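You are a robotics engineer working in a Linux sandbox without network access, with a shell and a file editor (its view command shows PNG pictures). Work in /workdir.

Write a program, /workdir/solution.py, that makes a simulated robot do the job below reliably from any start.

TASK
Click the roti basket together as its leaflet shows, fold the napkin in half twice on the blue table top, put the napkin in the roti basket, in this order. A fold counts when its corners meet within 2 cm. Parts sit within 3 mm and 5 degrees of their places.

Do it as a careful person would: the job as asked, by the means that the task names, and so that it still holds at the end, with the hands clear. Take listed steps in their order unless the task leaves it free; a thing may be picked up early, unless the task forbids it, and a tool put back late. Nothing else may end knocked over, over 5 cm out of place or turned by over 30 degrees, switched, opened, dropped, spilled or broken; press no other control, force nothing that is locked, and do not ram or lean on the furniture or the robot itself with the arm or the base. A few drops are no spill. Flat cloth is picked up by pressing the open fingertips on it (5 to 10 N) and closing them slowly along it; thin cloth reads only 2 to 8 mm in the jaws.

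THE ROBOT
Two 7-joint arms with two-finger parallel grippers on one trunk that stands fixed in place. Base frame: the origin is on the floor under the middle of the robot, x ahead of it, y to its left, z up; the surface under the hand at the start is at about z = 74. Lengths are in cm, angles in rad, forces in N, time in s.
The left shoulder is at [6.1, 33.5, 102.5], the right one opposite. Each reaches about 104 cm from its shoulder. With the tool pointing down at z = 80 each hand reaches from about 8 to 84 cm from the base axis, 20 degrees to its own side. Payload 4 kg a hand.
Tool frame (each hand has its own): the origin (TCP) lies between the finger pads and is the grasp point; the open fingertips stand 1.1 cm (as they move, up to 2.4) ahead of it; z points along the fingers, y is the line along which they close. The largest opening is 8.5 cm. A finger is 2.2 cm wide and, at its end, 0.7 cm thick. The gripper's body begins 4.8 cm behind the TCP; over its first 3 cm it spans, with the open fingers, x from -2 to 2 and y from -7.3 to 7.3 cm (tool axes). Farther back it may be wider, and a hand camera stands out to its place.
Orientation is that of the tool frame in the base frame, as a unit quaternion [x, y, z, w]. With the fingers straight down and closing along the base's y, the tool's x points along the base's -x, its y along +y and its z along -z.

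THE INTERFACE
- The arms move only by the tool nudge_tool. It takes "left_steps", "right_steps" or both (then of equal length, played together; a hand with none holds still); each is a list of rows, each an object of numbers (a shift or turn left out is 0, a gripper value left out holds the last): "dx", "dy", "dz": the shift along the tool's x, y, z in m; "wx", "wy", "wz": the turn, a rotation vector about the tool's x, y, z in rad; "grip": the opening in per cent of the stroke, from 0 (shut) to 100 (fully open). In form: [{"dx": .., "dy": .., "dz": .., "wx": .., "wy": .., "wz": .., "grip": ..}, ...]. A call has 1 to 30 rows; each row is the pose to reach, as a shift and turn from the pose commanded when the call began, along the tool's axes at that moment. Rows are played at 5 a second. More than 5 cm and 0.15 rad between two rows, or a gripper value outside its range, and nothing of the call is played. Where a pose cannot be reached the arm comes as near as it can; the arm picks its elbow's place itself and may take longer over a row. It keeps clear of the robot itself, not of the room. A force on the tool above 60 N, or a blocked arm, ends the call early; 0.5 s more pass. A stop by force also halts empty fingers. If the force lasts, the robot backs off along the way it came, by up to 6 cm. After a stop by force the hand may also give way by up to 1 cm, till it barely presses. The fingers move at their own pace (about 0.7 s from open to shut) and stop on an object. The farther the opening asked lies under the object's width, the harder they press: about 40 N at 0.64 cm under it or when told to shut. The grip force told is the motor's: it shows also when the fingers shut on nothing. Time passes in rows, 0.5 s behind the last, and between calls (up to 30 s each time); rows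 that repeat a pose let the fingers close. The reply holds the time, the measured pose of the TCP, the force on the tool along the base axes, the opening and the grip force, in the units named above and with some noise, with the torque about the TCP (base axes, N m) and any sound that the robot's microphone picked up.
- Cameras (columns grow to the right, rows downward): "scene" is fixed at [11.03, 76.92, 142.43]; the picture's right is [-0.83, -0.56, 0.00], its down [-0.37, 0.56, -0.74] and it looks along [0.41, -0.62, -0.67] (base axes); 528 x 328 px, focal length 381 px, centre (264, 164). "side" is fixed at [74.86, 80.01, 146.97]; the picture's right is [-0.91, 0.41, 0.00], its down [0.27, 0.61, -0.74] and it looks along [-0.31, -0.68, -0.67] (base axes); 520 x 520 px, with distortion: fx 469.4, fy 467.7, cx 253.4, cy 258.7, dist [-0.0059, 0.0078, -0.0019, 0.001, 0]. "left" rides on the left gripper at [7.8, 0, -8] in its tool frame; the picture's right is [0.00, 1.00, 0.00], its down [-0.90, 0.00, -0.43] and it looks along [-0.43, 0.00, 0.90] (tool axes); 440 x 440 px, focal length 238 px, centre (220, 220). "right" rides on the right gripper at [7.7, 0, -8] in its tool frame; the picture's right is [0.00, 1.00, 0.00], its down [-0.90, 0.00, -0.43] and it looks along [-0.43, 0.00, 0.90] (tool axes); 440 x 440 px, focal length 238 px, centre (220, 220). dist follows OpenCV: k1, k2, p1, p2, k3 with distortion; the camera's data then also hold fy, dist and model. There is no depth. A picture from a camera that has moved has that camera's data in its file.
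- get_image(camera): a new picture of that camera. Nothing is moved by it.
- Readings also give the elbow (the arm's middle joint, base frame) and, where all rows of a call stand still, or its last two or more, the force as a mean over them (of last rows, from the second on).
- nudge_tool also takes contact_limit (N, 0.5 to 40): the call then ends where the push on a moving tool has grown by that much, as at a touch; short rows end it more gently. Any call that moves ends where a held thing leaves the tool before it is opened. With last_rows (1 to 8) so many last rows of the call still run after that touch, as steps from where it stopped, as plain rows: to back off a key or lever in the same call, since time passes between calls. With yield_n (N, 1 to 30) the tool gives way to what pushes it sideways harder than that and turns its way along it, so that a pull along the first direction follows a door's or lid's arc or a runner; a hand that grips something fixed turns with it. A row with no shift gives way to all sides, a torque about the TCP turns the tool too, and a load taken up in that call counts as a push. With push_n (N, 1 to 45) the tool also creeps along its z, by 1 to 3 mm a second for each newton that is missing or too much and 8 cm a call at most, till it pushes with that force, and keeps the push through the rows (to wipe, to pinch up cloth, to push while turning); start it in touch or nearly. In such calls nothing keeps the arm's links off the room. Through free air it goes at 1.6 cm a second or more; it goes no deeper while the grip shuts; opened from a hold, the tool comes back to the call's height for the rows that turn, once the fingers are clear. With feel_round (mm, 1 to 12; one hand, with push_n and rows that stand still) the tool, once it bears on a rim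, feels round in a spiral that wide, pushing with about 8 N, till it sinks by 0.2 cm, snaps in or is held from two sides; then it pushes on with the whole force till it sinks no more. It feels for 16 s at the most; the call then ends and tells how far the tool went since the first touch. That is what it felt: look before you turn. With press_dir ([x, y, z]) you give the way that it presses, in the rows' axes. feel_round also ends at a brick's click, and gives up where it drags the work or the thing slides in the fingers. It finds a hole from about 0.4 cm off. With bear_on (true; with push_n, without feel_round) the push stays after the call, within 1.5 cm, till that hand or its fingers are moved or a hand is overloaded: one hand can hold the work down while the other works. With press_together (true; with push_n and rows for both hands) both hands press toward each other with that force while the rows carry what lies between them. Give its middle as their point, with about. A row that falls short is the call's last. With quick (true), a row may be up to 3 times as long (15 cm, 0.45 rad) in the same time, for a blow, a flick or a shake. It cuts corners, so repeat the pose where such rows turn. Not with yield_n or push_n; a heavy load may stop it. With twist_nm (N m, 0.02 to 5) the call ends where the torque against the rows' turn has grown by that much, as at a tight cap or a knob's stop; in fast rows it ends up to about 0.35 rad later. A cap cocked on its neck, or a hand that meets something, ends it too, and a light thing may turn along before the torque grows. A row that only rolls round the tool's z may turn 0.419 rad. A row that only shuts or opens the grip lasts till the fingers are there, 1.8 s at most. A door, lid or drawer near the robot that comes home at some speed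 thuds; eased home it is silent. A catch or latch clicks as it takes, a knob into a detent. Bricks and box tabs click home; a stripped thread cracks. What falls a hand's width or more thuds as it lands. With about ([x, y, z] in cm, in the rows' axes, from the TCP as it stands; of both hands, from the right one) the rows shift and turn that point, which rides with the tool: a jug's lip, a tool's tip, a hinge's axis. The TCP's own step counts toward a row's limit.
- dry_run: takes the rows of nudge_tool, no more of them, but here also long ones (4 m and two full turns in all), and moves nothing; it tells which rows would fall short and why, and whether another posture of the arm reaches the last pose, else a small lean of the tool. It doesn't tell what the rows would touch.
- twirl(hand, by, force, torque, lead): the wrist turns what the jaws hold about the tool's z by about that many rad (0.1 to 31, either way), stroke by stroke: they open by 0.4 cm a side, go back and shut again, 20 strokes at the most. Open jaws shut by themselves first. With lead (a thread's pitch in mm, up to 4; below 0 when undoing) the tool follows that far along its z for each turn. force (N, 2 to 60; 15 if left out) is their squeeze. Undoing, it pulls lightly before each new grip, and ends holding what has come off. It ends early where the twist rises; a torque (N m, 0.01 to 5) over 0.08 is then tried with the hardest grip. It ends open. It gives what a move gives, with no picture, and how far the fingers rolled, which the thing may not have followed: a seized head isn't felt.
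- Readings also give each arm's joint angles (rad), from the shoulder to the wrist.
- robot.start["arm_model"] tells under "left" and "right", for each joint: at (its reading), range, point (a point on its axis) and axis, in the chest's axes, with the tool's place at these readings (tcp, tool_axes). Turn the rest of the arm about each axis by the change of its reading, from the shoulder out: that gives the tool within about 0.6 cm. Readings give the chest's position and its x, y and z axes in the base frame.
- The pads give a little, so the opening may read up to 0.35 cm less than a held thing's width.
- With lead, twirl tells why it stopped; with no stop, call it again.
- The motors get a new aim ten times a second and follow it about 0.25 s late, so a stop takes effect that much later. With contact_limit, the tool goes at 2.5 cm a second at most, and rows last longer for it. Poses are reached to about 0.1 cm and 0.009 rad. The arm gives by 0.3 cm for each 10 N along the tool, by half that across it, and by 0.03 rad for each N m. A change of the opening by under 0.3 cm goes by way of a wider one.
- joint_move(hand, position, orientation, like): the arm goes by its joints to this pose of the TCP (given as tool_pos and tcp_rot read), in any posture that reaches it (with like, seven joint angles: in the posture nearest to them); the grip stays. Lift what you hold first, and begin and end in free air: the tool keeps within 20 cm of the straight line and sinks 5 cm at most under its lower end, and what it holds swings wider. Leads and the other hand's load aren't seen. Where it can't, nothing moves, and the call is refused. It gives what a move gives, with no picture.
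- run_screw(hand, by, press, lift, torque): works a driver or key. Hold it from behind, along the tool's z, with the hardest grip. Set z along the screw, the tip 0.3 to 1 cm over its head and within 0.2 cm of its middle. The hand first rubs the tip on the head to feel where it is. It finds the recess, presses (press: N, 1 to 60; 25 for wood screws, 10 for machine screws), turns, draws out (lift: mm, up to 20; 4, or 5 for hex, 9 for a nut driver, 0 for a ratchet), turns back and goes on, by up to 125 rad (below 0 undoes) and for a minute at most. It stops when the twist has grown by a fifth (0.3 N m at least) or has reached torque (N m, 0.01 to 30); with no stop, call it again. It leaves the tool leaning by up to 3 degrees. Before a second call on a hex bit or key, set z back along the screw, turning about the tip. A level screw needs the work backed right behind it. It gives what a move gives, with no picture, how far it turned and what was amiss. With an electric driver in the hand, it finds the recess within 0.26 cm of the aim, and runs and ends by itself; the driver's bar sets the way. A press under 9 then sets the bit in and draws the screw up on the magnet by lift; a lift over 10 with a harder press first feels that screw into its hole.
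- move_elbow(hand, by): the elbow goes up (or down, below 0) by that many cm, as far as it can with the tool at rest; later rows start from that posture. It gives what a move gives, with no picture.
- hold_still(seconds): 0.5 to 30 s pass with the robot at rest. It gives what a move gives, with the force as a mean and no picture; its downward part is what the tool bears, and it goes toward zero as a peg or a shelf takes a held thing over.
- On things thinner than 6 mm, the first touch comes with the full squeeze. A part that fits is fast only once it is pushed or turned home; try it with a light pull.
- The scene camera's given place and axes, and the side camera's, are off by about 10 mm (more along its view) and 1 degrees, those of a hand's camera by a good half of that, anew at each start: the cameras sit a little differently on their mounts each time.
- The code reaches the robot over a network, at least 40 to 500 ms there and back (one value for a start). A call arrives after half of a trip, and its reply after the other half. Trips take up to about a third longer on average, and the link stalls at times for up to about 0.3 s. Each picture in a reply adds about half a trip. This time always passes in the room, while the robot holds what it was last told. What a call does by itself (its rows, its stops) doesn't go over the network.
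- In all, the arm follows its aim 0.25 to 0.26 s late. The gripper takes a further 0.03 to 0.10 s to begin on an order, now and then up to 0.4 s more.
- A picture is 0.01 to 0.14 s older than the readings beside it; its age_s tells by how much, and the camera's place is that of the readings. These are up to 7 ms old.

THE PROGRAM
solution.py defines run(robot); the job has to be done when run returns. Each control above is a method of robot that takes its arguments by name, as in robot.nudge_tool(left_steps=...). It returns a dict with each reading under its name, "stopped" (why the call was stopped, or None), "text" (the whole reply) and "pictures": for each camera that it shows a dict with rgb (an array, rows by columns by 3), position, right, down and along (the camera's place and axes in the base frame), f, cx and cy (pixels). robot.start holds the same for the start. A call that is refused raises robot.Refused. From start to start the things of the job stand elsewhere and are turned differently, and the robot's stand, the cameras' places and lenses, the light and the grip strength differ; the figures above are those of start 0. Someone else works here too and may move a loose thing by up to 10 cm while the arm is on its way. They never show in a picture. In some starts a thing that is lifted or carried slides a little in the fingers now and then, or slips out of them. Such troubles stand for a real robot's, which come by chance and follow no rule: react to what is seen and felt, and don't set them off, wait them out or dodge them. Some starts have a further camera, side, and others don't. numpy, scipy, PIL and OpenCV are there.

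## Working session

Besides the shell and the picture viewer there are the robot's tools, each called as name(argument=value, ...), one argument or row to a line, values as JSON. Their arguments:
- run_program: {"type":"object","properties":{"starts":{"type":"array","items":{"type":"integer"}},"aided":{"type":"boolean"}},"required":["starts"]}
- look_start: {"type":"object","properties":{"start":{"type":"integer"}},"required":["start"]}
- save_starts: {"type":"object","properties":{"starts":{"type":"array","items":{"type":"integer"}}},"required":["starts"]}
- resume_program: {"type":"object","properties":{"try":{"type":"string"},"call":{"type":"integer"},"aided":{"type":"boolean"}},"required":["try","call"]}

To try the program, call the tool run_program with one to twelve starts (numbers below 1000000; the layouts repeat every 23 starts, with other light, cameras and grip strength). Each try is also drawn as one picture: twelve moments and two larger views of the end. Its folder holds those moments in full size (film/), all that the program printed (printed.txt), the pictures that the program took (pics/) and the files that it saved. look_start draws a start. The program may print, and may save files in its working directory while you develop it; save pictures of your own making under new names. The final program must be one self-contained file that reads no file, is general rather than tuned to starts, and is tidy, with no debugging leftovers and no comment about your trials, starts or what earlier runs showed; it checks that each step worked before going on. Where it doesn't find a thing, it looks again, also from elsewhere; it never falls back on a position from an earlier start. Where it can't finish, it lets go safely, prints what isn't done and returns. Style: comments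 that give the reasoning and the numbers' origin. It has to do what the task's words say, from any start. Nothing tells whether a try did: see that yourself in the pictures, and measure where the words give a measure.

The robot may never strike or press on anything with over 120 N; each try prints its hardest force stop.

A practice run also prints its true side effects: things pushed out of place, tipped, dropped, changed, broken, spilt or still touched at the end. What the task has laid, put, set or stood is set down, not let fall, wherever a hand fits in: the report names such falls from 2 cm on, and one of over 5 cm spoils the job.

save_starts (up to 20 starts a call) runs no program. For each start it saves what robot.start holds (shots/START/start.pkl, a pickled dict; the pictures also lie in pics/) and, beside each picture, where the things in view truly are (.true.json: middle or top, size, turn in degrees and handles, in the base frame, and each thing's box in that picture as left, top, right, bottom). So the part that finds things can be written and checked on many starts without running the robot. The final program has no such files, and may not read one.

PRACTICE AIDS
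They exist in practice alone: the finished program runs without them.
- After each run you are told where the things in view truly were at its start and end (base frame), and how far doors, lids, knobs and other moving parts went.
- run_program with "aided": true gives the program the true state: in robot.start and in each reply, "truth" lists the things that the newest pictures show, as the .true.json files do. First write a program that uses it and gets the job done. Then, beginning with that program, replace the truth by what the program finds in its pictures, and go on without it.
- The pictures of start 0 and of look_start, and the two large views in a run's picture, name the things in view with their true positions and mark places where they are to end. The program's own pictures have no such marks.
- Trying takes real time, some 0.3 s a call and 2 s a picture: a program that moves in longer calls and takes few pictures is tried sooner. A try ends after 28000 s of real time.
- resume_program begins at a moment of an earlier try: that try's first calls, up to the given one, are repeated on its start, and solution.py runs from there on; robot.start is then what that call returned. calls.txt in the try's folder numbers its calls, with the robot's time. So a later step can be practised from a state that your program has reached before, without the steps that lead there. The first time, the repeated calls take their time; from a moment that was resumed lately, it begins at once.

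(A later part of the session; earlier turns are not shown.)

run_program(
  starts=[650,651,652,653,654,655,656,657,658,659,660,661],
  aided=true,
)

```text
start 650: the program ran to its end; ended at 708 s after 342 calls; force stops 0; side effects: none; picture: runs/057_start650/film.png
truly, at the start (base frame, cm): roti basket middle [63.1, -21.2, 76.2], turned -89.0 degrees; steam grid middle [52.8, 29.9, 74.8], turned -79.0 degrees; steam grid middle [57.0, 48.5, 74.8], turned -105.0 degrees; basket handle middle [73.0, 43.8, 77.2], turned -90.0 degrees; rim trim middle [47.2, -29.8, 74.6], turned -109.0 degrees; basket handle middle [73.0, 36.8, 77.2], turned -90.0 degrees; rim trim middle [78.6, -22.8, 74.6], turned 103.0 degrees; napkin middle [66.8, 5.3, 74.0], its own corners [[50.6, 20.5, 74.1], [51.7, -9.7, 74.1], [82.0, -9.3, 74.2], [81.0, 21.0, 74.1]], 100% lying open; blue table top top [75.0, 3.3, 74.0], turned -90.0 degrees; roti basket top [63.1, -21.2, 75.2], turned -89.0 degrees
truly, at the end (base frame, cm): roti basket middle [57.8, -31.8, 76.2], turned -139.0 degrees; steam grid middle [53.9, -35.2, 75.2], turned -139.0 degrees; steam grid middle [61.5, -28.4, 75.2], turned 41.0 degrees; basket handle middle [49.5, -39.0, 80.0], turned -138.0 degrees; rim trim middle [51.1, -24.2, 78.3], turned -139.0 degrees; basket handle middle [66.0, -24.7, 80.0], turned -140.0 degrees; rim trim middle [63.3, -48.4, 74.6], turned 30.0 degrees; napkin middle [57.6, -33.8, 76.2], its own corners [[54.3, -24.3, 75.3], [55.3, -24.3, 75.7], [54.7, -24.9, 75.4], [54.1, -25.0, 75.4]], 24% lying open; blue table top top [75.0, 3.3, 74.0], turned -90.0 degrees; roti basket top [57.8, -31.8, 75.2], turned -139.0 degrees

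start 651: the program ran to its end; ended at 556 s after 297 calls; force stops 0; side effects: none; picture: runs/057_start651/film.png
truly, at the start (base frame, cm): roti basket middle [56.0, -37.8, 76.2], turned -85.0 degrees; steam grid middle [48.1, 22.2, 74.8], turned -60.0 degrees; steam grid middle [48.1, 43.8, 74.8], turned 41.0 degrees; basket handle middle [68.0, 33.8, 77.2], turned -90.0 degrees; rim trim middle [39.8, -30.0, 74.6], turned -91.0 degrees; basket handle middle [68.0, 26.8, 77.2], turned -90.0 degrees; rim trim middle [87.3, -27.1, 74.6], turned -20.0 degrees; napkin middle [54.3, -5.6, 74.0], its own corners [[39.2, 10.7, 74.1], [38.1, -19.5, 74.1], [68.4, -21.2, 74.2], [69.5, 9.0, 74.1]], 100% lying open; blue table top top [70.0, -6.7, 74.0], turned -90.0 degrees; roti basket top [56.0, -37.8, 75.2], turned -85.0 degrees
truly, at the end (base frame, cm): roti basket middle [56.4, -37.6, 76.2], turned -140.0 degrees; steam grid middle [52.5, -40.8, 75.2], turned -140.0 degrees; steam grid middle [60.2, -34.2, 75.2], turned 40.0 degrees; basket handle middle [64.8, -30.6, 80.0], turned -140.0 degrees; rim trim middle [49.9, -29.8, 78.3], turned -140.0 degrees; basket handle middle [48.0, -44.6, 80.0], turned 40.0 degrees; rim trim middle [62.9, -45.4, 78.3], turned 40.0 degrees; napkin middle [56.8, -39.0, 75.9], its own corners [[55.3, -28.4, 75.5], [55.1, -29.0, 75.9], [54.6, -29.5, 75.6], [54.9, -29.3, 75.6]], 27% lying open; blue table top top [70.0, -6.7, 74.0], turned -90.0 degrees; roti basket top [56.4, -37.6, 75.2], turned -140.0 degrees

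start 652: the program ran to its end; ended at 639 s after 303 calls; force stops 0; side effects: none; picture: runs/057_start652/film.png
truly, at the start (base frame, cm): roti basket middle [55.3, -37.9, 76.2], turned -90.0 degrees; steam grid middle [51.8, 19.1, 74.8], turned -90.0 degrees; steam grid middle [46.5, 36.4, 74.8], turned -9.0 degrees; basket handle middle [68.0, 33.8, 77.2], turned -90.0 degrees; rim trim middle [39.8, -34.9, 74.6], turned 95.0 degrees; basket handle middle [68.0, 26.8, 77.2], turned -90.0 degrees; rim trim middle [81.1, -35.6, 74.6], turned 75.0 degrees; napkin middle [56.2, -6.4, 74.0], its own corners [[39.4, 8.2, 74.1], [41.7, -22.0, 74.1], [72.0, -20.4, 74.2], [69.8, 9.8, 74.1]], 100% lying open; blue table top top [70.0, -6.7, 74.0], turned -90.0 degrees; roti basket top [55.3, -37.9, 75.2], turned -90.0 degrees; roti basket leaflet middle [87.4, -4.2, 87.3], turned -87.0 degrees
truly, at the end (base frame, cm): roti basket middle [56.7, -38.1, 76.2], turned -140.0 degrees; steam grid middle [52.9, -41.4, 75.2], turned -140.0 degrees; steam grid middle [60.5, -34.9, 75.2], turned -140.0 degrees; basket handle middle [65.1, -31.1, 80.0], turned -140.0 degrees; rim trim middle [63.3, -45.9, 78.3], turned 40.0 degrees; basket handle middle [48.4, -45.1, 80.0], turned 40.0 degrees; rim trim middle [50.2, -30.3, 78.3], turned 40.0 degrees; napkin middle [56.9, -39.6, 76.0], its own corners [[54.4, -29.4, 75.3], [54.3, -29.9, 75.7], [54.2, -30.3, 75.5], [53.9, -30.1, 75.3]], 26% lying open; blue table top top [70.0, -6.7, 74.0], turned -90.0 degrees; roti basket top [56.7, -38.1, 75.2], turned -140.0 degrees

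start 653: the program ran to its end; ended at 548 s after 312 calls; force stops 0; side effects: none; picture: runs/057_start653/film.png
truly, at the start (base frame, cm): roti basket middle [65.5, -40.3, 76.2], turned -70.0 degrees; steam grid middle [55.5, 14.2, 74.8], turned -90.0 degrees; steam grid middle [56.9, 32.6, 74.8], turned -33.0 degrees; basket handle middle [73.0, 28.7, 77.2], turned -90.0 degrees; rim trim middle [45.9, -37.3, 74.6], turned -79.0 degrees; basket handle middle [73.0, 21.8, 77.2], turned -90.0 degrees; rim trim middle [81.3, -12.4, 74.6], turned 81.0 degrees; napkin middle [62.6, -7.8, 74.0], its own corners [[46.3, 7.2, 74.1], [47.6, -23.1, 74.1], [78.0, -22.3, 74.2], [76.6, 7.9, 74.1]], 100% lying open; blue table top top [75.0, -11.7, 74.0], turned -90.0 degrees; roti basket top [65.5, -40.3, 75.2], turned -70.0 degrees
truly, at the end (base frame, cm): roti basket middle [60.4, -39.7, 76.2], turned -140.0 degrees; steam grid middle [56.4, -43.1, 75.2], turned -140.0 degrees; steam grid middle [64.1, -36.4, 75.2], turned -139.0 degrees; basket handle middle [68.7, -32.7, 80.0], turned -140.0 degrees; rim trim middle [53.8, -32.0, 78.3], turned -140.0 degrees; basket handle middle [52.1, -46.8, 80.0], turned -140.0 degrees; rim trim middle [67.0, -47.5, 78.3], turned 40.0 degrees; napkin middle [60.4, -41.3, 76.1], its own corners [[58.9, -31.1, 75.3], [58.5, -31.4, 76.0], [58.9, -31.6, 75.6], [58.2, -31.7, 75.4]], 25% lying open; blue table top top [75.0, -11.7, 74.0], turned -90.0 degrees; roti basket top [60.4, -39.7, 75.2], turned -140.0 degrees

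start 654: the program ran to its end; ended at 513 s after 277 calls; force stops 0; side effects: none; picture: runs/057_start654/film.png
truly, at the start (base frame, cm): roti basket middle [48.5, -32.1, 76.2], turned 89.0 degrees; steam grid middle [37.8, 23.8, 74.8], turned 72.0 degrees; steam grid middle [41.8, 43.4, 74.8], turned -140.0 degrees; basket handle middle [58.0, 33.8, 77.2], turned -90.0 degrees; rim trim middle [29.6, -37.1, 74.6], turned 109.0 degrees; basket handle middle [58.0, 26.8, 77.2], turned -90.0 degrees; rim trim middle [64.4, -38.9, 74.6], turned 78.0 degrees; napkin middle [47.6, -2.8, 74.0], its own corners [[31.2, 12.2, 74.1], [32.6, -18.0, 74.1], [63.0, -17.3, 74.2], [61.6, 13.0, 74.1]], 100% lying open; blue table top top [60.0, -6.7, 74.0], turned -90.0 degrees; roti basket top [48.5, -32.1, 75.2], turned 89.0 degrees; roti basket leaflet middle [76.1, -2.8, 87.3], turned -90.0 degrees
truly, at the end (base frame, cm): roti basket middle [53.7, -34.6, 76.2], turned 40.0 degrees; steam grid middle [49.8, -37.9, 75.2], turned 40.0 degrees; steam grid middle [57.4, -31.2, 75.2], turned 40.0 degrees; basket handle middle [62.0, -27.5, 80.0], turned -140.0 degrees; rim trim middle [47.2, -26.8, 78.3], turned 40.0 degrees; basket handle middle [45.4, -41.6, 80.0], turned -140.0 degrees; rim trim middle [60.2, -42.3, 78.3], turned 40.0 degrees; napkin middle [54.0, -36.5, 76.0], its own corners [[53.3, -26.7, 75.7], [53.3, -26.2, 76.3], [52.8, -26.3, 75.7], [52.6, -27.1, 75.5]], 26% lying open; blue table top top [60.0, -6.7, 74.0], turned -90.0 degrees; roti basket top [53.7, -34.6, 75.2], turned 40.0 degrees

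start 655: the program ran to its end; ended at 490 s after 283 calls; force stops 0; side effects: none; picture: runs/057_start655/film.png
truly, at the start (base frame, cm): roti basket middle [56.5, -42.2, 76.2], turned -90.0 degrees; steam grid middle [50.4, 16.7, 74.8], turned -67.0 degrees; steam grid middle [47.5, 33.9, 74.8], turned 103.0 degrees; basket handle middle [68.0, 23.8, 77.2], turned -90.0 degrees; rim trim middle [40.4, -42.8, 74.6], turned 113.0 degrees; basket handle middle [68.0, 16.8, 77.2], turned -90.0 degrees; rim trim middle [77.5, -39.5, 74.6], turned -149.0 degrees; napkin middle [57.1, -10.3, 74.0], its own corners [[40.1, 3.9, 74.1], [42.9, -26.2, 74.1], [73.1, -24.0, 74.2], [70.4, 6.2, 74.1]], 100% lying open; blue table top top [70.0, -16.7, 74.0], turned -90.0 degrees; roti basket top [56.5, -42.2, 75.2], turned -90.0 degrees
truly, at the end (base frame, cm): roti basket middle [56.1, -42.0, 76.2], turned -140.0 degrees; steam grid middle [52.2, -45.2, 75.2], turned -140.0 degrees; steam grid middle [59.8, -38.7, 75.2], turned 41.0 degrees; basket handle middle [47.8, -49.0, 80.0], turned -140.0 degrees; rim trim middle [49.5, -34.2, 78.3], turned 40.0 degrees; basket handle middle [64.4, -34.9, 80.0], turned -140.0 degrees; rim trim middle [62.6, -49.7, 78.3], turned -140.0 degrees; napkin middle [55.6, -43.8, 76.0], its own corners [[52.9, -34.2, 75.3], [53.3, -33.9, 75.7], [52.6, -33.9, 75.5], [52.6, -34.6, 75.4]], 26% lying open; blue table top top [70.0, -16.7, 74.0], turned -90.0 degrees; roti basket top [56.1, -42.0, 75.2], turned -140.0 degrees

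start 656: the program ran to its end; ended at 542 s after 297 calls; force stops 0; side effects: none; picture: runs/057_start656/film.png
truly, at the start (base frame, cm): roti basket middle [46.4, -38.0, 76.2], turned -88.0 degrees; steam grid middle [44.6, 21.8, 74.8], turned -89.0 degrees; steam grid middle [47.0, 40.4, 74.8], turned 30.0 degrees; basket handle middle [63.0, 28.8, 77.2], turned -90.0 degrees; rim trim middle [32.2, -18.4, 74.6], turned -92.0 degrees; basket handle middle [63.0, 21.8, 77.2], turned -90.0 degrees; rim trim middle [73.0, -46.6, 74.6], turned 46.0 degrees; napkin middle [52.6, -7.8, 74.0], its own corners [[36.3, 7.2, 74.1], [37.6, -23.0, 74.1], [68.0, -22.3, 74.2], [66.6, 8.0, 74.1]], 100% lying open; blue table top top [65.0, -11.7, 74.0], turned -90.0 degrees; roti basket top [46.4, -38.0, 75.2], turned -88.0 degrees; roti basket leaflet middle [83.7, -14.1, 87.3], turned -101.0 degrees
truly, at the end (base frame, cm): roti basket middle [54.6, -39.8, 76.2], turned -139.0 degrees; steam grid middle [50.8, -43.1, 75.2], turned -139.0 degrees; steam grid middle [58.6, -36.5, 75.2], turned 40.0 degrees; basket handle middle [62.8, -32.7, 80.0], turned -140.0 degrees; rim trim middle [61.2, -47.5, 78.3], turned -139.0 degrees; basket handle middle [46.3, -47.0, 80.0], turned -140.0 degrees; rim trim middle [48.0, -32.2, 78.3], turned 41.0 degrees; napkin middle [54.7, -42.1, 76.0], its own corners [[53.6, -32.7, 75.3], [53.4, -31.6, 75.7], [52.4, -32.0, 75.3], [53.4, -32.8, 75.4]], 27% lying open; blue table top top [65.0, -11.7, 74.0], turned -90.0 degrees; roti basket top [54.6, -39.8, 75.2], turned -139.0 degrees

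start 657: the program ran to its end; ended at 619 s after 309 calls; force stops 0; side effects: none; picture: runs/057_start657/film.png
truly, at the start (base frame, cm): roti basket middle [61.6, -43.2, 76.2], turned -90.0 degrees; steam grid middle [53.5, 12.7, 74.8], turned 65.0 degrees; steam grid middle [59.5, 35.1, 74.8], turned -88.0 degrees; basket handle middle [73.0, 23.8, 77.2], turned -90.0 degrees; rim trim middle [44.2, -43.7, 74.6], turned -81.0 degrees; basket handle middle [73.0, 16.8, 77.2], turned -90.0 degrees; rim trim middle [85.9, -35.1, 74.6], turned -85.0 degrees; napkin middle [62.6, -12.8, 74.0], its own corners [[46.3, 2.2, 74.1], [47.6, -28.0, 74.1], [78.0, -27.3, 74.2], [76.6, 3.0, 74.1]], 100% lying open; blue table top top [75.0, -16.7, 74.0], turned -90.0 degrees; roti basket top [61.6, -43.2, 75.2], turned -90.0 degrees; roti basket leaflet middle [91.8, -2.2, 87.3], turned -84.0 degrees
truly, at the end (base frame, cm): roti basket middle [61.5, -44.9, 76.2], turned -140.0 degrees; steam grid middle [57.6, -48.1, 75.2], turned 40.0 degrees; steam grid middle [65.3, -41.5, 75.2], turned -140.0 degrees; basket handle middle [69.9, -38.0, 80.0], turned -140.0 degrees; rim trim middle [55.0, -37.1, 78.3], turned -140.0 degrees; basket handle middle [53.1, -51.9, 80.0], turned -140.0 degrees; rim trim middle [68.0, -52.7, 78.3], turned -141.0 degrees; napkin middle [61.0, -46.8, 76.0], its own corners [[58.5, -37.0, 75.3], [58.6, -37.1, 75.7], [57.9, -37.2, 75.4], [58.1, -37.6, 75.4]], 26% lying open; blue table top top [75.0, -16.7, 74.0], turned -90.0 degrees; roti basket top [61.5, -44.9, 75.2], turned -140.0 degrees

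start 658: the program ran to its end; ended at 662 s after 307 calls; force stops 0; side effects: none; picture: runs/057_start658/film.png
truly, at the start (base frame, cm): roti basket middle [54.9, -37.8, 76.2], turned -91.0 degrees; steam grid middle [49.6, 18.0, 74.8], turned -91.0 degrees; steam grid middle [44.6, 41.9, 74.8], turned 164.0 degrees; basket handle middle [68.0, 33.8, 77.2], turned -90.0 degrees; rim trim middle [40.0, -38.3, 74.6], turned 99.0 degrees; basket handle middle [68.0, 26.8, 77.2], turned -90.0 degrees; rim trim middle [76.6, -38.0, 74.6], turned 167.0 degrees; napkin middle [57.6, -2.8, 74.0], its own corners [[41.2, 12.2, 74.1], [42.6, -18.0, 74.1], [73.0, -17.3, 74.2], [71.6, 13.0, 74.1]], 100% lying open; blue table top top [70.0, -6.7, 74.0], turned -90.0 degrees; roti basket top [54.9, -37.8, 75.2], turned -91.0 degrees
truly, at the end (base frame, cm): roti basket middle [55.7, -34.8, 76.2], turned -140.0 degrees; steam grid middle [51.8, -38.0, 75.2], turned -140.0 degrees; steam grid middle [59.5, -31.3, 75.2], turned 40.0 degrees; basket handle middle [47.3, -41.8, 80.0], turned -140.0 degrees; rim trim middle [62.2, -42.6, 78.3], turned 40.0 degrees; basket handle middle [64.0, -27.8, 80.0], turned -140.0 degrees; rim trim middle [49.2, -27.0, 78.3], turned 40.0 degrees; napkin middle [55.3, -36.6, 75.9], its own corners [[52.1, -27.1, 75.3], [52.6, -26.8, 75.7], [52.1, -26.9, 75.5], [51.8, -27.7, 75.4]], 26% lying open; blue table top top [70.0, -6.7, 74.0], turned -90.0 degrees; roti basket top [55.7, -34.8, 75.2], turned -140.0 degrees

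start 659: the program ran to its end; ended at 503 s after 286 calls; force stops 0; side effects: none; picture: runs/057_start659/film.png
truly, at the start (base frame, cm): roti basket middle [49.7, -37.9, 76.2], turned 80.0 degrees; steam grid middle [42.2, 23.5, 74.8], turned -92.0 degrees; steam grid middle [53.6, 42.8, 74.8], turned 76.0 degrees; basket handle middle [63.0, 33.8, 77.2], turned -90.0 degrees; rim trim middle [34.3, -39.1, 74.6], turned -83.0 degrees; basket handle middle [63.0, 26.8, 77.2], turned -90.0 degrees; rim trim middle [68.8, -33.6, 74.6], turned 103.0 degrees; napkin middle [52.8, -1.0, 74.0], its own corners [[36.4, 14.0, 74.1], [37.8, -16.2, 74.1], [68.2, -15.4, 74.2], [66.8, 14.8, 74.1]], 100% lying open; blue table top top [65.0, -6.7, 74.0], turned -90.0 degrees; roti basket top [49.7, -37.9, 75.2], turned 80.0 degrees
truly, at the end (base frame, cm): roti basket middle [53.0, -32.9, 76.2], turned 40.0 degrees; steam grid middle [49.1, -36.3, 75.2], turned -140.0 degrees; steam grid middle [56.8, -29.6, 75.2], turned 41.0 degrees; basket handle middle [61.3, -25.9, 80.0], turned -140.0 degrees; rim trim middle [46.4, -25.2, 78.3], turned -140.0 degrees; basket handle middle [44.7, -40.0, 80.0], turned 40.0 degrees; rim trim middle [59.6, -40.7, 78.3], turned 40.0 degrees; napkin middle [52.3, -34.6, 75.9], its own corners [[50.2, -24.2, 75.3], [50.2, -24.8, 75.7], [49.8, -25.0, 75.5], [49.7, -24.9, 75.4]], 26% lying open; blue table top top [65.0, -6.7, 74.0], turned -90.0 degrees; roti basket top [53.0, -32.9, 75.2], turned 40.0 degrees

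start 660: the program ran to its end; ended at 543 s after 298 calls; force stops 0; side effects: none; picture: runs/057_start660/film.png
truly, at the start (base frame, cm): roti basket middle [56.0, -35.3, 76.2], turned -90.0 degrees; steam grid middle [49.5, 22.1, 74.8], turned -84.0 degrees; steam grid middle [51.3, 40.9, 74.8], turned -135.0 degrees; basket handle middle [68.0, 33.7, 77.2], turned -90.0 degrees; rim trim middle [42.8, -43.4, 74.6], turned 87.0 degrees; basket handle middle [68.0, 26.8, 77.2], turned -90.0 degrees; rim trim middle [85.1, -36.3, 74.6], turned -23.0 degrees; napkin middle [54.3, -2.8, 74.0], its own corners [[40.0, 14.2, 74.1], [37.4, -15.9, 74.1], [67.6, -19.1, 74.2], [70.2, 11.0, 74.1]], 100% lying open; blue table top top [70.0, -6.7, 74.0], turned -90.0 degrees; roti basket top [56.0, -35.3, 75.2], turned -90.0 degrees
truly, at the end (base frame, cm): roti basket middle [55.9, -35.4, 76.2], turned -140.0 degrees; steam grid middle [59.6, -32.1, 75.2], turned -140.0 degrees; steam grid middle [52.0, -38.8, 75.2], turned -140.0 degrees; basket handle middle [64.3, -28.4, 80.0], turned -140.0 degrees; rim trim middle [49.4, -27.6, 78.3], turned 40.0 degrees; basket handle middle [47.6, -42.4, 80.0], turned 40.0 degrees; rim trim middle [62.4, -43.2, 78.3], turned -140.0 degrees; napkin middle [56.2, -37.1, 76.0], its own corners [[54.0, -27.2, 75.3], [54.0, -27.2, 75.8], [53.2, -27.5, 75.4], [53.4, -27.7, 75.3]], 26% lying open; blue table top top [70.0, -6.7, 74.0], turned -90.0 degrees; roti basket top [55.9, -35.4, 75.2], turned -140.0 degrees

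start 661: the program ran to its end; ended at 522 s after 293 calls; force stops 0; side effects: none; picture: runs/057_start661/film.png
truly, at the start (base frame, cm): roti basket middle [62.8, -40.4, 76.2], turned -89.0 degrees; steam grid middle [52.7, 16.9, 74.8], turned 87.0 degrees; steam grid middle [52.9, 37.1, 74.8], turned 20.0 degrees; basket handle middle [73.0, 28.7, 77.2], turned -90.0 degrees; rim trim middle [47.5, -39.9, 74.6], turned -76.0 degrees; basket handle middle [73.0, 21.8, 77.2], turned -90.0 degrees; rim trim middle [85.8, -35.4, 74.6], turned 163.0 degrees; napkin middle [62.6, -7.8, 74.0], its own corners [[46.3, 7.2, 74.1], [47.6, -23.1, 74.1], [78.0, -22.3, 74.2], [76.6, 7.9, 74.1]], 100% lying open; blue table top top [75.0, -11.7, 74.0], turned -90.0 degrees; roti basket top [62.8, -40.4, 75.2], turned -89.0 degrees
truly, at the end (base frame, cm): roti basket middle [60.1, -39.3, 76.2], turned -140.0 degrees; steam grid middle [63.9, -36.0, 75.2], turned 40.0 degrees; steam grid middle [56.3, -42.6, 75.2], turned -140.0 degrees; basket handle middle [68.5, -32.3, 80.0], turned -140.0 degrees; rim trim middle [53.6, -31.5, 78.3], turned -140.0 degrees; basket handle middle [51.8, -46.3, 80.0], turned -140.0 degrees; rim trim middle [66.6, -47.1, 78.3], turned 40.0 degrees; napkin middle [58.4, -41.3, 76.1], its own corners [[54.1, -32.8, 75.3], [56.4, -32.0, 75.7], [54.6, -31.9, 75.4], [54.5, -32.6, 75.3]], 25% lying open; blue table top top [75.0, -11.7, 74.0], turned -90.0 degrees; roti basket top [60.1, -39.3, 75.2], turned -140.0 degrees
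```

```bash
cd /workdir; ./S2 057 | cut -c1-230; grep -h UNMOVED runs/057_start*/log.txt | cut -c1-22 | tr '\n' ';'; echo; sed -n '/== trim/,/== handle/p' runs/057_start650/log.txt | cut -c1-220 | head -90
```

```text
# 650 L6  top 75.5 d [26.71 26.61] op [0.19, 0.23] 175.5:0.03 176.5:0.02 177.5:0.04 178.5:0.05 179.5:0.02  SIDES [15.4 30.6 ] SIDES [15.1 15.9] INSIDE 54.5 0.0 
FAIL the right hand did not get there: stopped in row 7 (right hand): the arm was blocked; the commanded pose is now the measured one
flat max 1.0 t [-0.5 0. 0.5] r [-0.7 -0.6 -0.7]|end max 1.4 t [-0.9 -0.2 0.4] r [-0.3 -0.7 -0.6]|
# 651 L7  top 75.6 d [26.73 27.03] op [0.17, 0.2] 175.5:0.5  SIDES [15.5 30.6 ] SIDES [15.5  15.9] INSIDE 45.5 0.0 
flat max 1.1 t [-0.7 0.4 0.3] r [-0.5 -0.3 -0.8]|end max 1.3 t [0.3 0.9 0.5] r [-0.6 -1. -0.8]|
# 652 L8  top 75.5 d [26.43 26.73] op [0.17, 0.16] 175.5:0.07 176.5:0.06 177.5:0.2 178.5:0.36  SIDES [15.6 30.6 ] SIDES [15.4 15.9] INSIDE 40.1 0.0 
flat max 1.0 t [-0.5 0.4 0.4] r [-0.7 -0.3 -0.8]|end max 0.9 t [0.2 0.4 0.7] r [-0.5 -0.8 -0.6]|
# 653 L9  top 75.5 d [26.7  26.81] op [0.16, 0.19] 175.5:0.01 176.5:0.04 177.5:0.09 178.5:0.11 179.5:0.22  SIDES [15.6  30.6] SIDES [15.2 16.0] INSIDE 50.8 0.0 
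flat max 1.0 t [-0.5 0. 0.5] r [-0.5 -0.3 -0.7]|end max 0.9 t [0.4 0.1 0.8] r [-0.2 -0.5 -0.5]|
# 654 L10  top 75.6 d [26.7  27.2 ] op [0.17, 0.17] 175.5:0.02 176.5:0.04 177.5:0.17 178.5:0.29 179.5:0.38  SIDES [15.6 30.6] SIDES [15.5 15.9] INSIDE 49.1 0.0 
flat max 1.1 t [-0.6 0.2 0.3] r [-0.4 -0.1 -0.8]|end max 1.4 t [-0. 0.5 0.7] r [ 0.5 0.4 -0.4]|
# 655 L11  top 75.6 d [26.58 26.87] op [0.22, 0.19] 175.5:0.05 176.5:0.1 177.5:0.21 178.5:0.45  SIDES [15.5 30.6] SIDES [15.5 15.9] INSIDE 45.7 0.0 
flat max 0.8 t [-0.3 0.4 0.3] r [-0.4 -0.2 -0.7]|end max 1.0 t [-0.5 0.2 0.4] r [ 0.2 0.4 -0.3]|
# 656 L12  top 75.6 d [26.61 27.21] op [0.18, 0.18] 175.5:1.04  SIDES [15.4 30.4 ] SIDES [15.6 16.2] INSIDE 56.6 0.0 
flat max 1.4 t [0.2 1.1 0.1] r [ 0.1 0.2 -0.8]|end max 1.4 t [0.1 1.1 0.2] r [ 1.1 0.8 -0.1]|
# 657 L13  top 75.6 d [26.62 26.72] op [0.21, 0.21] 175.5:0.03 176.5:0.05 177.5:0.07 178.5:0.09 179.5:0.4  SIDES [15.5 30.6] SIDES [15.6 16.0] INSIDE 52.9 0.0 
flat max 1.0 t [-0.2 0.7 0.6] r [-0.7 -0.4 -0.7]|end max 0.8 t [-0.1 0.6 0.6] r [-0.1 -0. -0.4]|
# 658 L14  top 75.5 d [26.4  26.9 ] op [0.19, 0.16] 175.5:0.13 176.5:0.24 177.5:0.42  SIDES [15.6 30.6] SIDES [15.3 16.2] INSIDE 55.0 0.0 
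flat max 1.3 t [-0.8 -0.1 0.4] r [-0.2 -0. -0.7]|end max 1.2 t [-0.6 -0.1 0.5] r [ 0.1 0.2 -0.4]|
# 659 L15  top 75.6 d [26.61 27.31] op [0.2, 0.17] 175.5:0.04 176.5:0.06 177.5:0.08 178.5:0.18 179.5:0.28  SIDES [15.5 30.4] SIDES [15.0 16.4] INSIDE 48.2 0.0 
flat max 0.9 t [-0.4 0.3 0.5] r [-0.6 -0.3 -0.6]|end max 0.9 t [0.1 0.6 0.6] r [-0.6 -0.7 -0.6]|
# 660 L16  top 75.6 d [26.26 27.27] op [0.16, 0.16] 175.5:0.97  SIDES [15.6 30.5] SIDES [15.3 16.3] INSIDE 42.0 0.0 
flat max 1.2 t [-0.3 0.8 0.2] r [-0.1 0.2 -0.6]|end max 0.9 t [0. 0.8 0.7] r [ 0. -0.1 -0.4]|
# 661 L17  top 75.5 d [26.   26.81] op [0.2, 0.19] 175.5:0.02 176.5:0.02 177.5:0.03 178.5:0.05 179.5:0.06  SIDES [15.4 31.3] SIDES [15.8 17.5] INSIDE 58.4 0.0 
flat max 3.1 t [-3.1 -1.7 -0.5] r [0.1 1.2 0. ]|end max 2.5 t [-2.4 -0.8 -0.4] r [-0.2 0.6 0. ]|
UNMOVED 3786 0.9533119;UNMOVED 3866 0.9206127;UNMOVED 3777 0.8587376;UNMOVED 3891 0.9048873;UNMOVED 3718 0.9339963;UNMOVED 3791 0.8905134;UNMOVED 3853 0.9297556;UNMOVED 3781 0.8983050;UNMOVED 3782 0.9125633;UNMOVED 3809 0.9360355;UNMOVED 3761 0.9020738;UNMOVED 3870 0.8855376;
== trim   right t 286 cost  3.78 at [ 78.6 -22.9]  103 lean x  5 y 22 cam  107->  30 to [ 68.  -42.   75.3]   30 STOP
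   040 refine trim sup 0.86/0.74 moved 0.06 err [-0.08  0.09  0.03] 0.5 tilt 0.0/0
   041 refine trim sup 0.96/0.95 moved 0.02 err [-0.06  0.09  0.03] 0.5 tilt 0.0/0
   grip 1.22 37.0
== trim   right t 319 cost  0.02 at [ 47.1 -29.8]   71 lean x -0 y  0 cam   71->  91 to [ 53.  -21.8  79. ]   91 
   043 refine trim sup 1.00/1.00 moved 0.10 err [0.09 0.03 0.05] -0.5 tilt 0.0/0
   044 refine trim sup 1.00/1.00 moved 0.05 err [0.07 0.   0.02] -0.5 tilt 0.0/0
   045 pick trim sup 0.98 moved 0.02 err [ 0.05  0.   -0.06] -0.4 tilt 0.0/0
   grip 1.23 37.2
   046 held [0.98, 0.98, 0.72, 0.71, 0.98, 0.98, 0.43, 0.42] change [ 0.   -0.    0.   -0.06  0.14  0.  ] err [ 0.08 -0.02 -0.02] 0.2 tilt 0.2/0
   046 refine basket sup 0.78/0.78 moved 0.21 err [0.1  0.01 0.05] 0.3 tilt 0.0/0
   047 confirm basket sup 0.84 moved 0.01 err [0.11 0.   0.04] 0.4 tilt 0.1/0
    ! r 346.4 [ 52.95 -21.37  80.19] F [-2.4, -1.7, 10.7]  ['heard: snap']
RES trim #0 OK short -0.06 F [-2.4, -1.7, 10.7] true [0.02 0.03 0.  ] 0 tilt 0
== trim   right t 350 cost  2.53 at [ 68. -42.]   30 lean x 17 y 10 cam   30->  91 to [ 73.2 -21.1  79. ]   91 
   049 refine trim sup 1.00/0.91 moved 0.12 err [-0.08 -0.07  0.05] 0.4 tilt 0.0/0
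   050 refine trim sup 0.00/0.00 moved 0.00 err [7.28 3.08 0.05] 0.4 tilt 0.0/0
a trim is not where it was; looking again
   051 fallen1 trim at [ 68. -42.] [(0.98, [63.1, -48.7, 75.0], 31, 2)] 
   054 fallen3 trim at [ 63. -49.] [(0.93, [63.2, -48.7, 75.0], 30, 2)] [([52.9, -21.3, 78.3], -89.0, 0), ([63.3, -48.4, 74.6], 30.0, 0)]
== trim   right t 375 cost  2.55 at [ 63.2 -48.7]   30 lean x 15 y  9 cam   30->  91 to [ 73.2 -21.1  79. ]   91 
    ! r 380.7 [ 59.24 -50.2   90.79] F [1.3, -0.5, -0.3] stopped in row 7 (right hand): the arm was blocked; the commanded pose is now the measured []
   felt [  1.1   -0.69 -14.49]
Traceback (most recent call last):
  File "solution.py", line 2268, in pipeline
    try: st()
         ~~^^
  File "solution.py", line 2267, in <lambda>
    for st in (scene.first_look,lambda:A.install(GRIDS),lambda:A.install(TRIMS),lambda:A.move_basket(places(scene)[1]),lambda:A.install(HANDLES),lambda:(F.fold(places(scene)[0]),last(F))):
                                                               ~~~~~~~~~^^^^^^^
  File "solution.py", line 1647, in install
    self.bring(handled, pose, plan, seats)
    ~~~~~~~~~~^^^^^^^^^^^^^^^^^^^^^^^^^^^^
  File "solution.py", line 1565, in bring
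    self.feel_for(part, pose, plan)
    ~~~~~~~~~~~~~^^^^^^^^^^^^^^^^^^
  File "solution.py", line 2115, in <lambda>
    old=getattr(cls,name); setattr(cls,name,lambda s,*a,**k:f(old,s,*a,**k))
                                                            ~^^^^^^^^^^^^^^
  File "solution.py", line 2171, in _
    try: return old(s,part,pose,plan)
                ~~~^^^^^^^^^^^^^^^^^^
  File "solution.py", line 1333, in feel_for
    arms.travel(hand, tool.backed(8), gape)
    ~~~~~~~~~~~^^^^^^^^^^^^^^^^^^^^^^^^^^^^
  File "solution.py", line 315, in travel
    self.fail(hand)
    ~~~~~~~~~^^^^^^
  File "solution.py", line 289, in fail
    raise Trouble(f"the {hand} hand did not get there: {why}")
<run_path>.Trouble: the right hand did not get there: stopped in row 7 (right hand): the arm was blocked; the commanded pose is now the measured one
FAIL the right hand did not get there: stopped in row 7 (right hand): the arm was blocked; the commanded pose is now the measured one
    ! r 384.1 [ 58.88 -49.78  92.45] F [-0.5, 0.0, 0.6] stopped in row 3 (right hand): the arm was blocked; the commanded pose is now the measured []
the right hand did not get there: stopped in row 3 (right hand): the arm was blocked; the commanded pose is now the measured one
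   056 refine basket sup 0.93/0.80 moved 0.11 err [ 0.11 -0.04  0.04] 0.2 tilt 0.0/0
   057 refine basket sup 0.94/0.93 moved 0.00 err [ 0.11 -0.04  0.04] 0.2 tilt 0.1/0
   058 refine basket sup 0.94/0.93 moved 0.07 err [ 0.12  0.06 -0.02] 0.2 tilt 0.2/0
== handle left  t 412 cost  1.74 at [73.1 37.3]    3 lean x 34 y 22 cam  -13-> -66 to [ 66.4 -25.   82. ]  -50 
```

```bash
cd /workdir; ls; cat build.sh; wc -l p?_*.py; ls runs/057_start650 | head -100
```

```text
F
L
S
S2
_m.py
a.png
a1.py
a2.py
bak1
bak2
bak3
bak4
bak5
base.py
build.sh
c1.py
c10.py
c11.py
c12.py
c13.py
c14.py
c15.py
c16.py
c17.py
c2.py
c3.py
c4.py
c5.py
c6.py
c7.py
c8.py
c9.py
cal.py
caltest.py
cbase.py
cl.py
crop.py
dev.py
dev2.py
e1.py
e2.py
e3.py
e4.py
e5.py
ed.py
l1.py
l10.py
l11.py
l2.py
l3.py
l4.py
l5.py
l6.py
l7.py
l8.py
l9.py
lab.py
last.sh
lg.py
m1.py
m_a.txt
m_b.txt
mm.py
mock.py
mocka.py
mockb.py
mont.py
nl.py
o1.txt
o2.txt
old
p1_motion.py
p2_old.py.txt
p2_vision.py
p3_scene.py
p4_basket.py
p5_cloth.py
p5_old.txt
p6_main.py
pics
pin.py
q22.txt
q7.txt
r8.py
r9.py
runs
shots
solution.py
start0
t1.py
t2.py
t20.py
t21.py
t22.py
t23.py
t24.py
t25.py
t26.py
t3.py
t30.py
t4.py
t40.py
t41.py
t42.py
t43.py
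t5.py
t50.py
t51.py
t52.py
t53.py
t54.py
t55.py
t56.py
t57.py
t58.py
t59.py
t6.py
t60.py
t61.py
t62.py
t63.py
t64.py
t65.py
t70.py
t71.py
tab.py
tmp.png
tmp_grid.png
tmp_handle.png
tmp_trim.png
tr.py
trm.py
v
v.png
vt.py
vu.py
#!/bin/sh
# build.sh [dev main]: without arguments the final program
cd /workdir
if [ -n "$1" ]; then cat p1_*.py p2_*.py p3_*.py p4_*.py $(ls p5_*.py 2>/dev/null) p6_*.py dev2.py $1 > solution.py
else cat p[1-6]_*.py | grep -v '#DEV' > solution.py; fi
python -c "compile(open('solution.py').read(),'s','exec')" && wc -l solution.py
   321 p1_motion.py
   502 p2_vision.py
   294 p3_scene.py
   593 p4_basket.py
   335 p5_cloth.py
    47 p6_main.py
  2092 total
001_first_look_l.pkl
001_first_look_l.png
002_first_look_r.pkl
002_first_look_r.png
003_survey_r.pkl
003_survey_r.png
004_calibrate_l.pkl
004_calibrate_l.png
005_calibrate_l.pkl
005_calibrate_l.png
006_calibrate_l.pkl
006_calibrate_l.png
007_calibrate_l.pkl
007_calibrate_l.png
008_calibrate_l.pkl
008_calibrate_l.png
009_calibrate_r.pkl
009_calibrate_r.png
010_calibrate_r.pkl
010_calibrate_r.png
011_calibrate_r.pkl
011_calibrate_r.png
012_calibrate_r.pkl
012_calibrate_r.png
013_calibrate_r.pkl
013_calibrate_r.png
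014_survey_r.pkl
014_survey_r.png
015_survey_l.pkl
015_survey_l.png
016_approach_l.pkl
016_approach_l.png
017_approach_l.pkl
017_approach_l.png
018_pick_l.pkl
018_pick_l.png
019_approach_r.pkl
019_approach_r.png
020_approach_r.pkl
020_approach_r.png
021_pick_r.pkl
021_pick_r.png
022_look_down_r.pkl
022_look_down_r.png
023_look_down_r.pkl
023_look_down_r.png
024_look_down_r.pkl
024_look_down_r.png
025_look_down_r.pkl
025_look_down_r.png
026_felt_r.pkl
026_felt_r.png
027_pick_r.pkl
027_pick_r.png
028_insert_r.pkl
028_insert_r.png
029_insert_r.pkl
029_insert_r.png
030_in_r.pkl
030_in_r.png
031_approach_l.pkl
031_approach_l.png
032_approach_l.pkl
032_approach_l.png
033_pick_l.pkl
033_pick_l.png
034_approach_r.pkl
034_approach_r.png
035_approach_r.pkl
035_approach_r.png
036_pick_r.pkl
036_pick_r.png
037_insert_r.pkl
037_insert_r.png
038_insert_r.pkl
038_insert_r.png
039_in_r.pkl
039_in_r.png
040_approach_r.pkl
040_approach_r.png
041_approach_r.pkl
041_approach_r.png
042_pick_r.pkl
042_pick_r.png
043_approach_r.pkl
043_approach_r.png
044_approach_r.pkl
044_approach_r.png
045_pick_r.pkl
045_pick_r.png
046_insert_r.pkl
046_insert_r.png
047_insert_r.pkl
047_insert_r.png
048_in_r.pkl
048_in_r.png
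049_approach_r.pkl
049_approach_r.png
050_approach_r.pkl
050_approach_r.png
```

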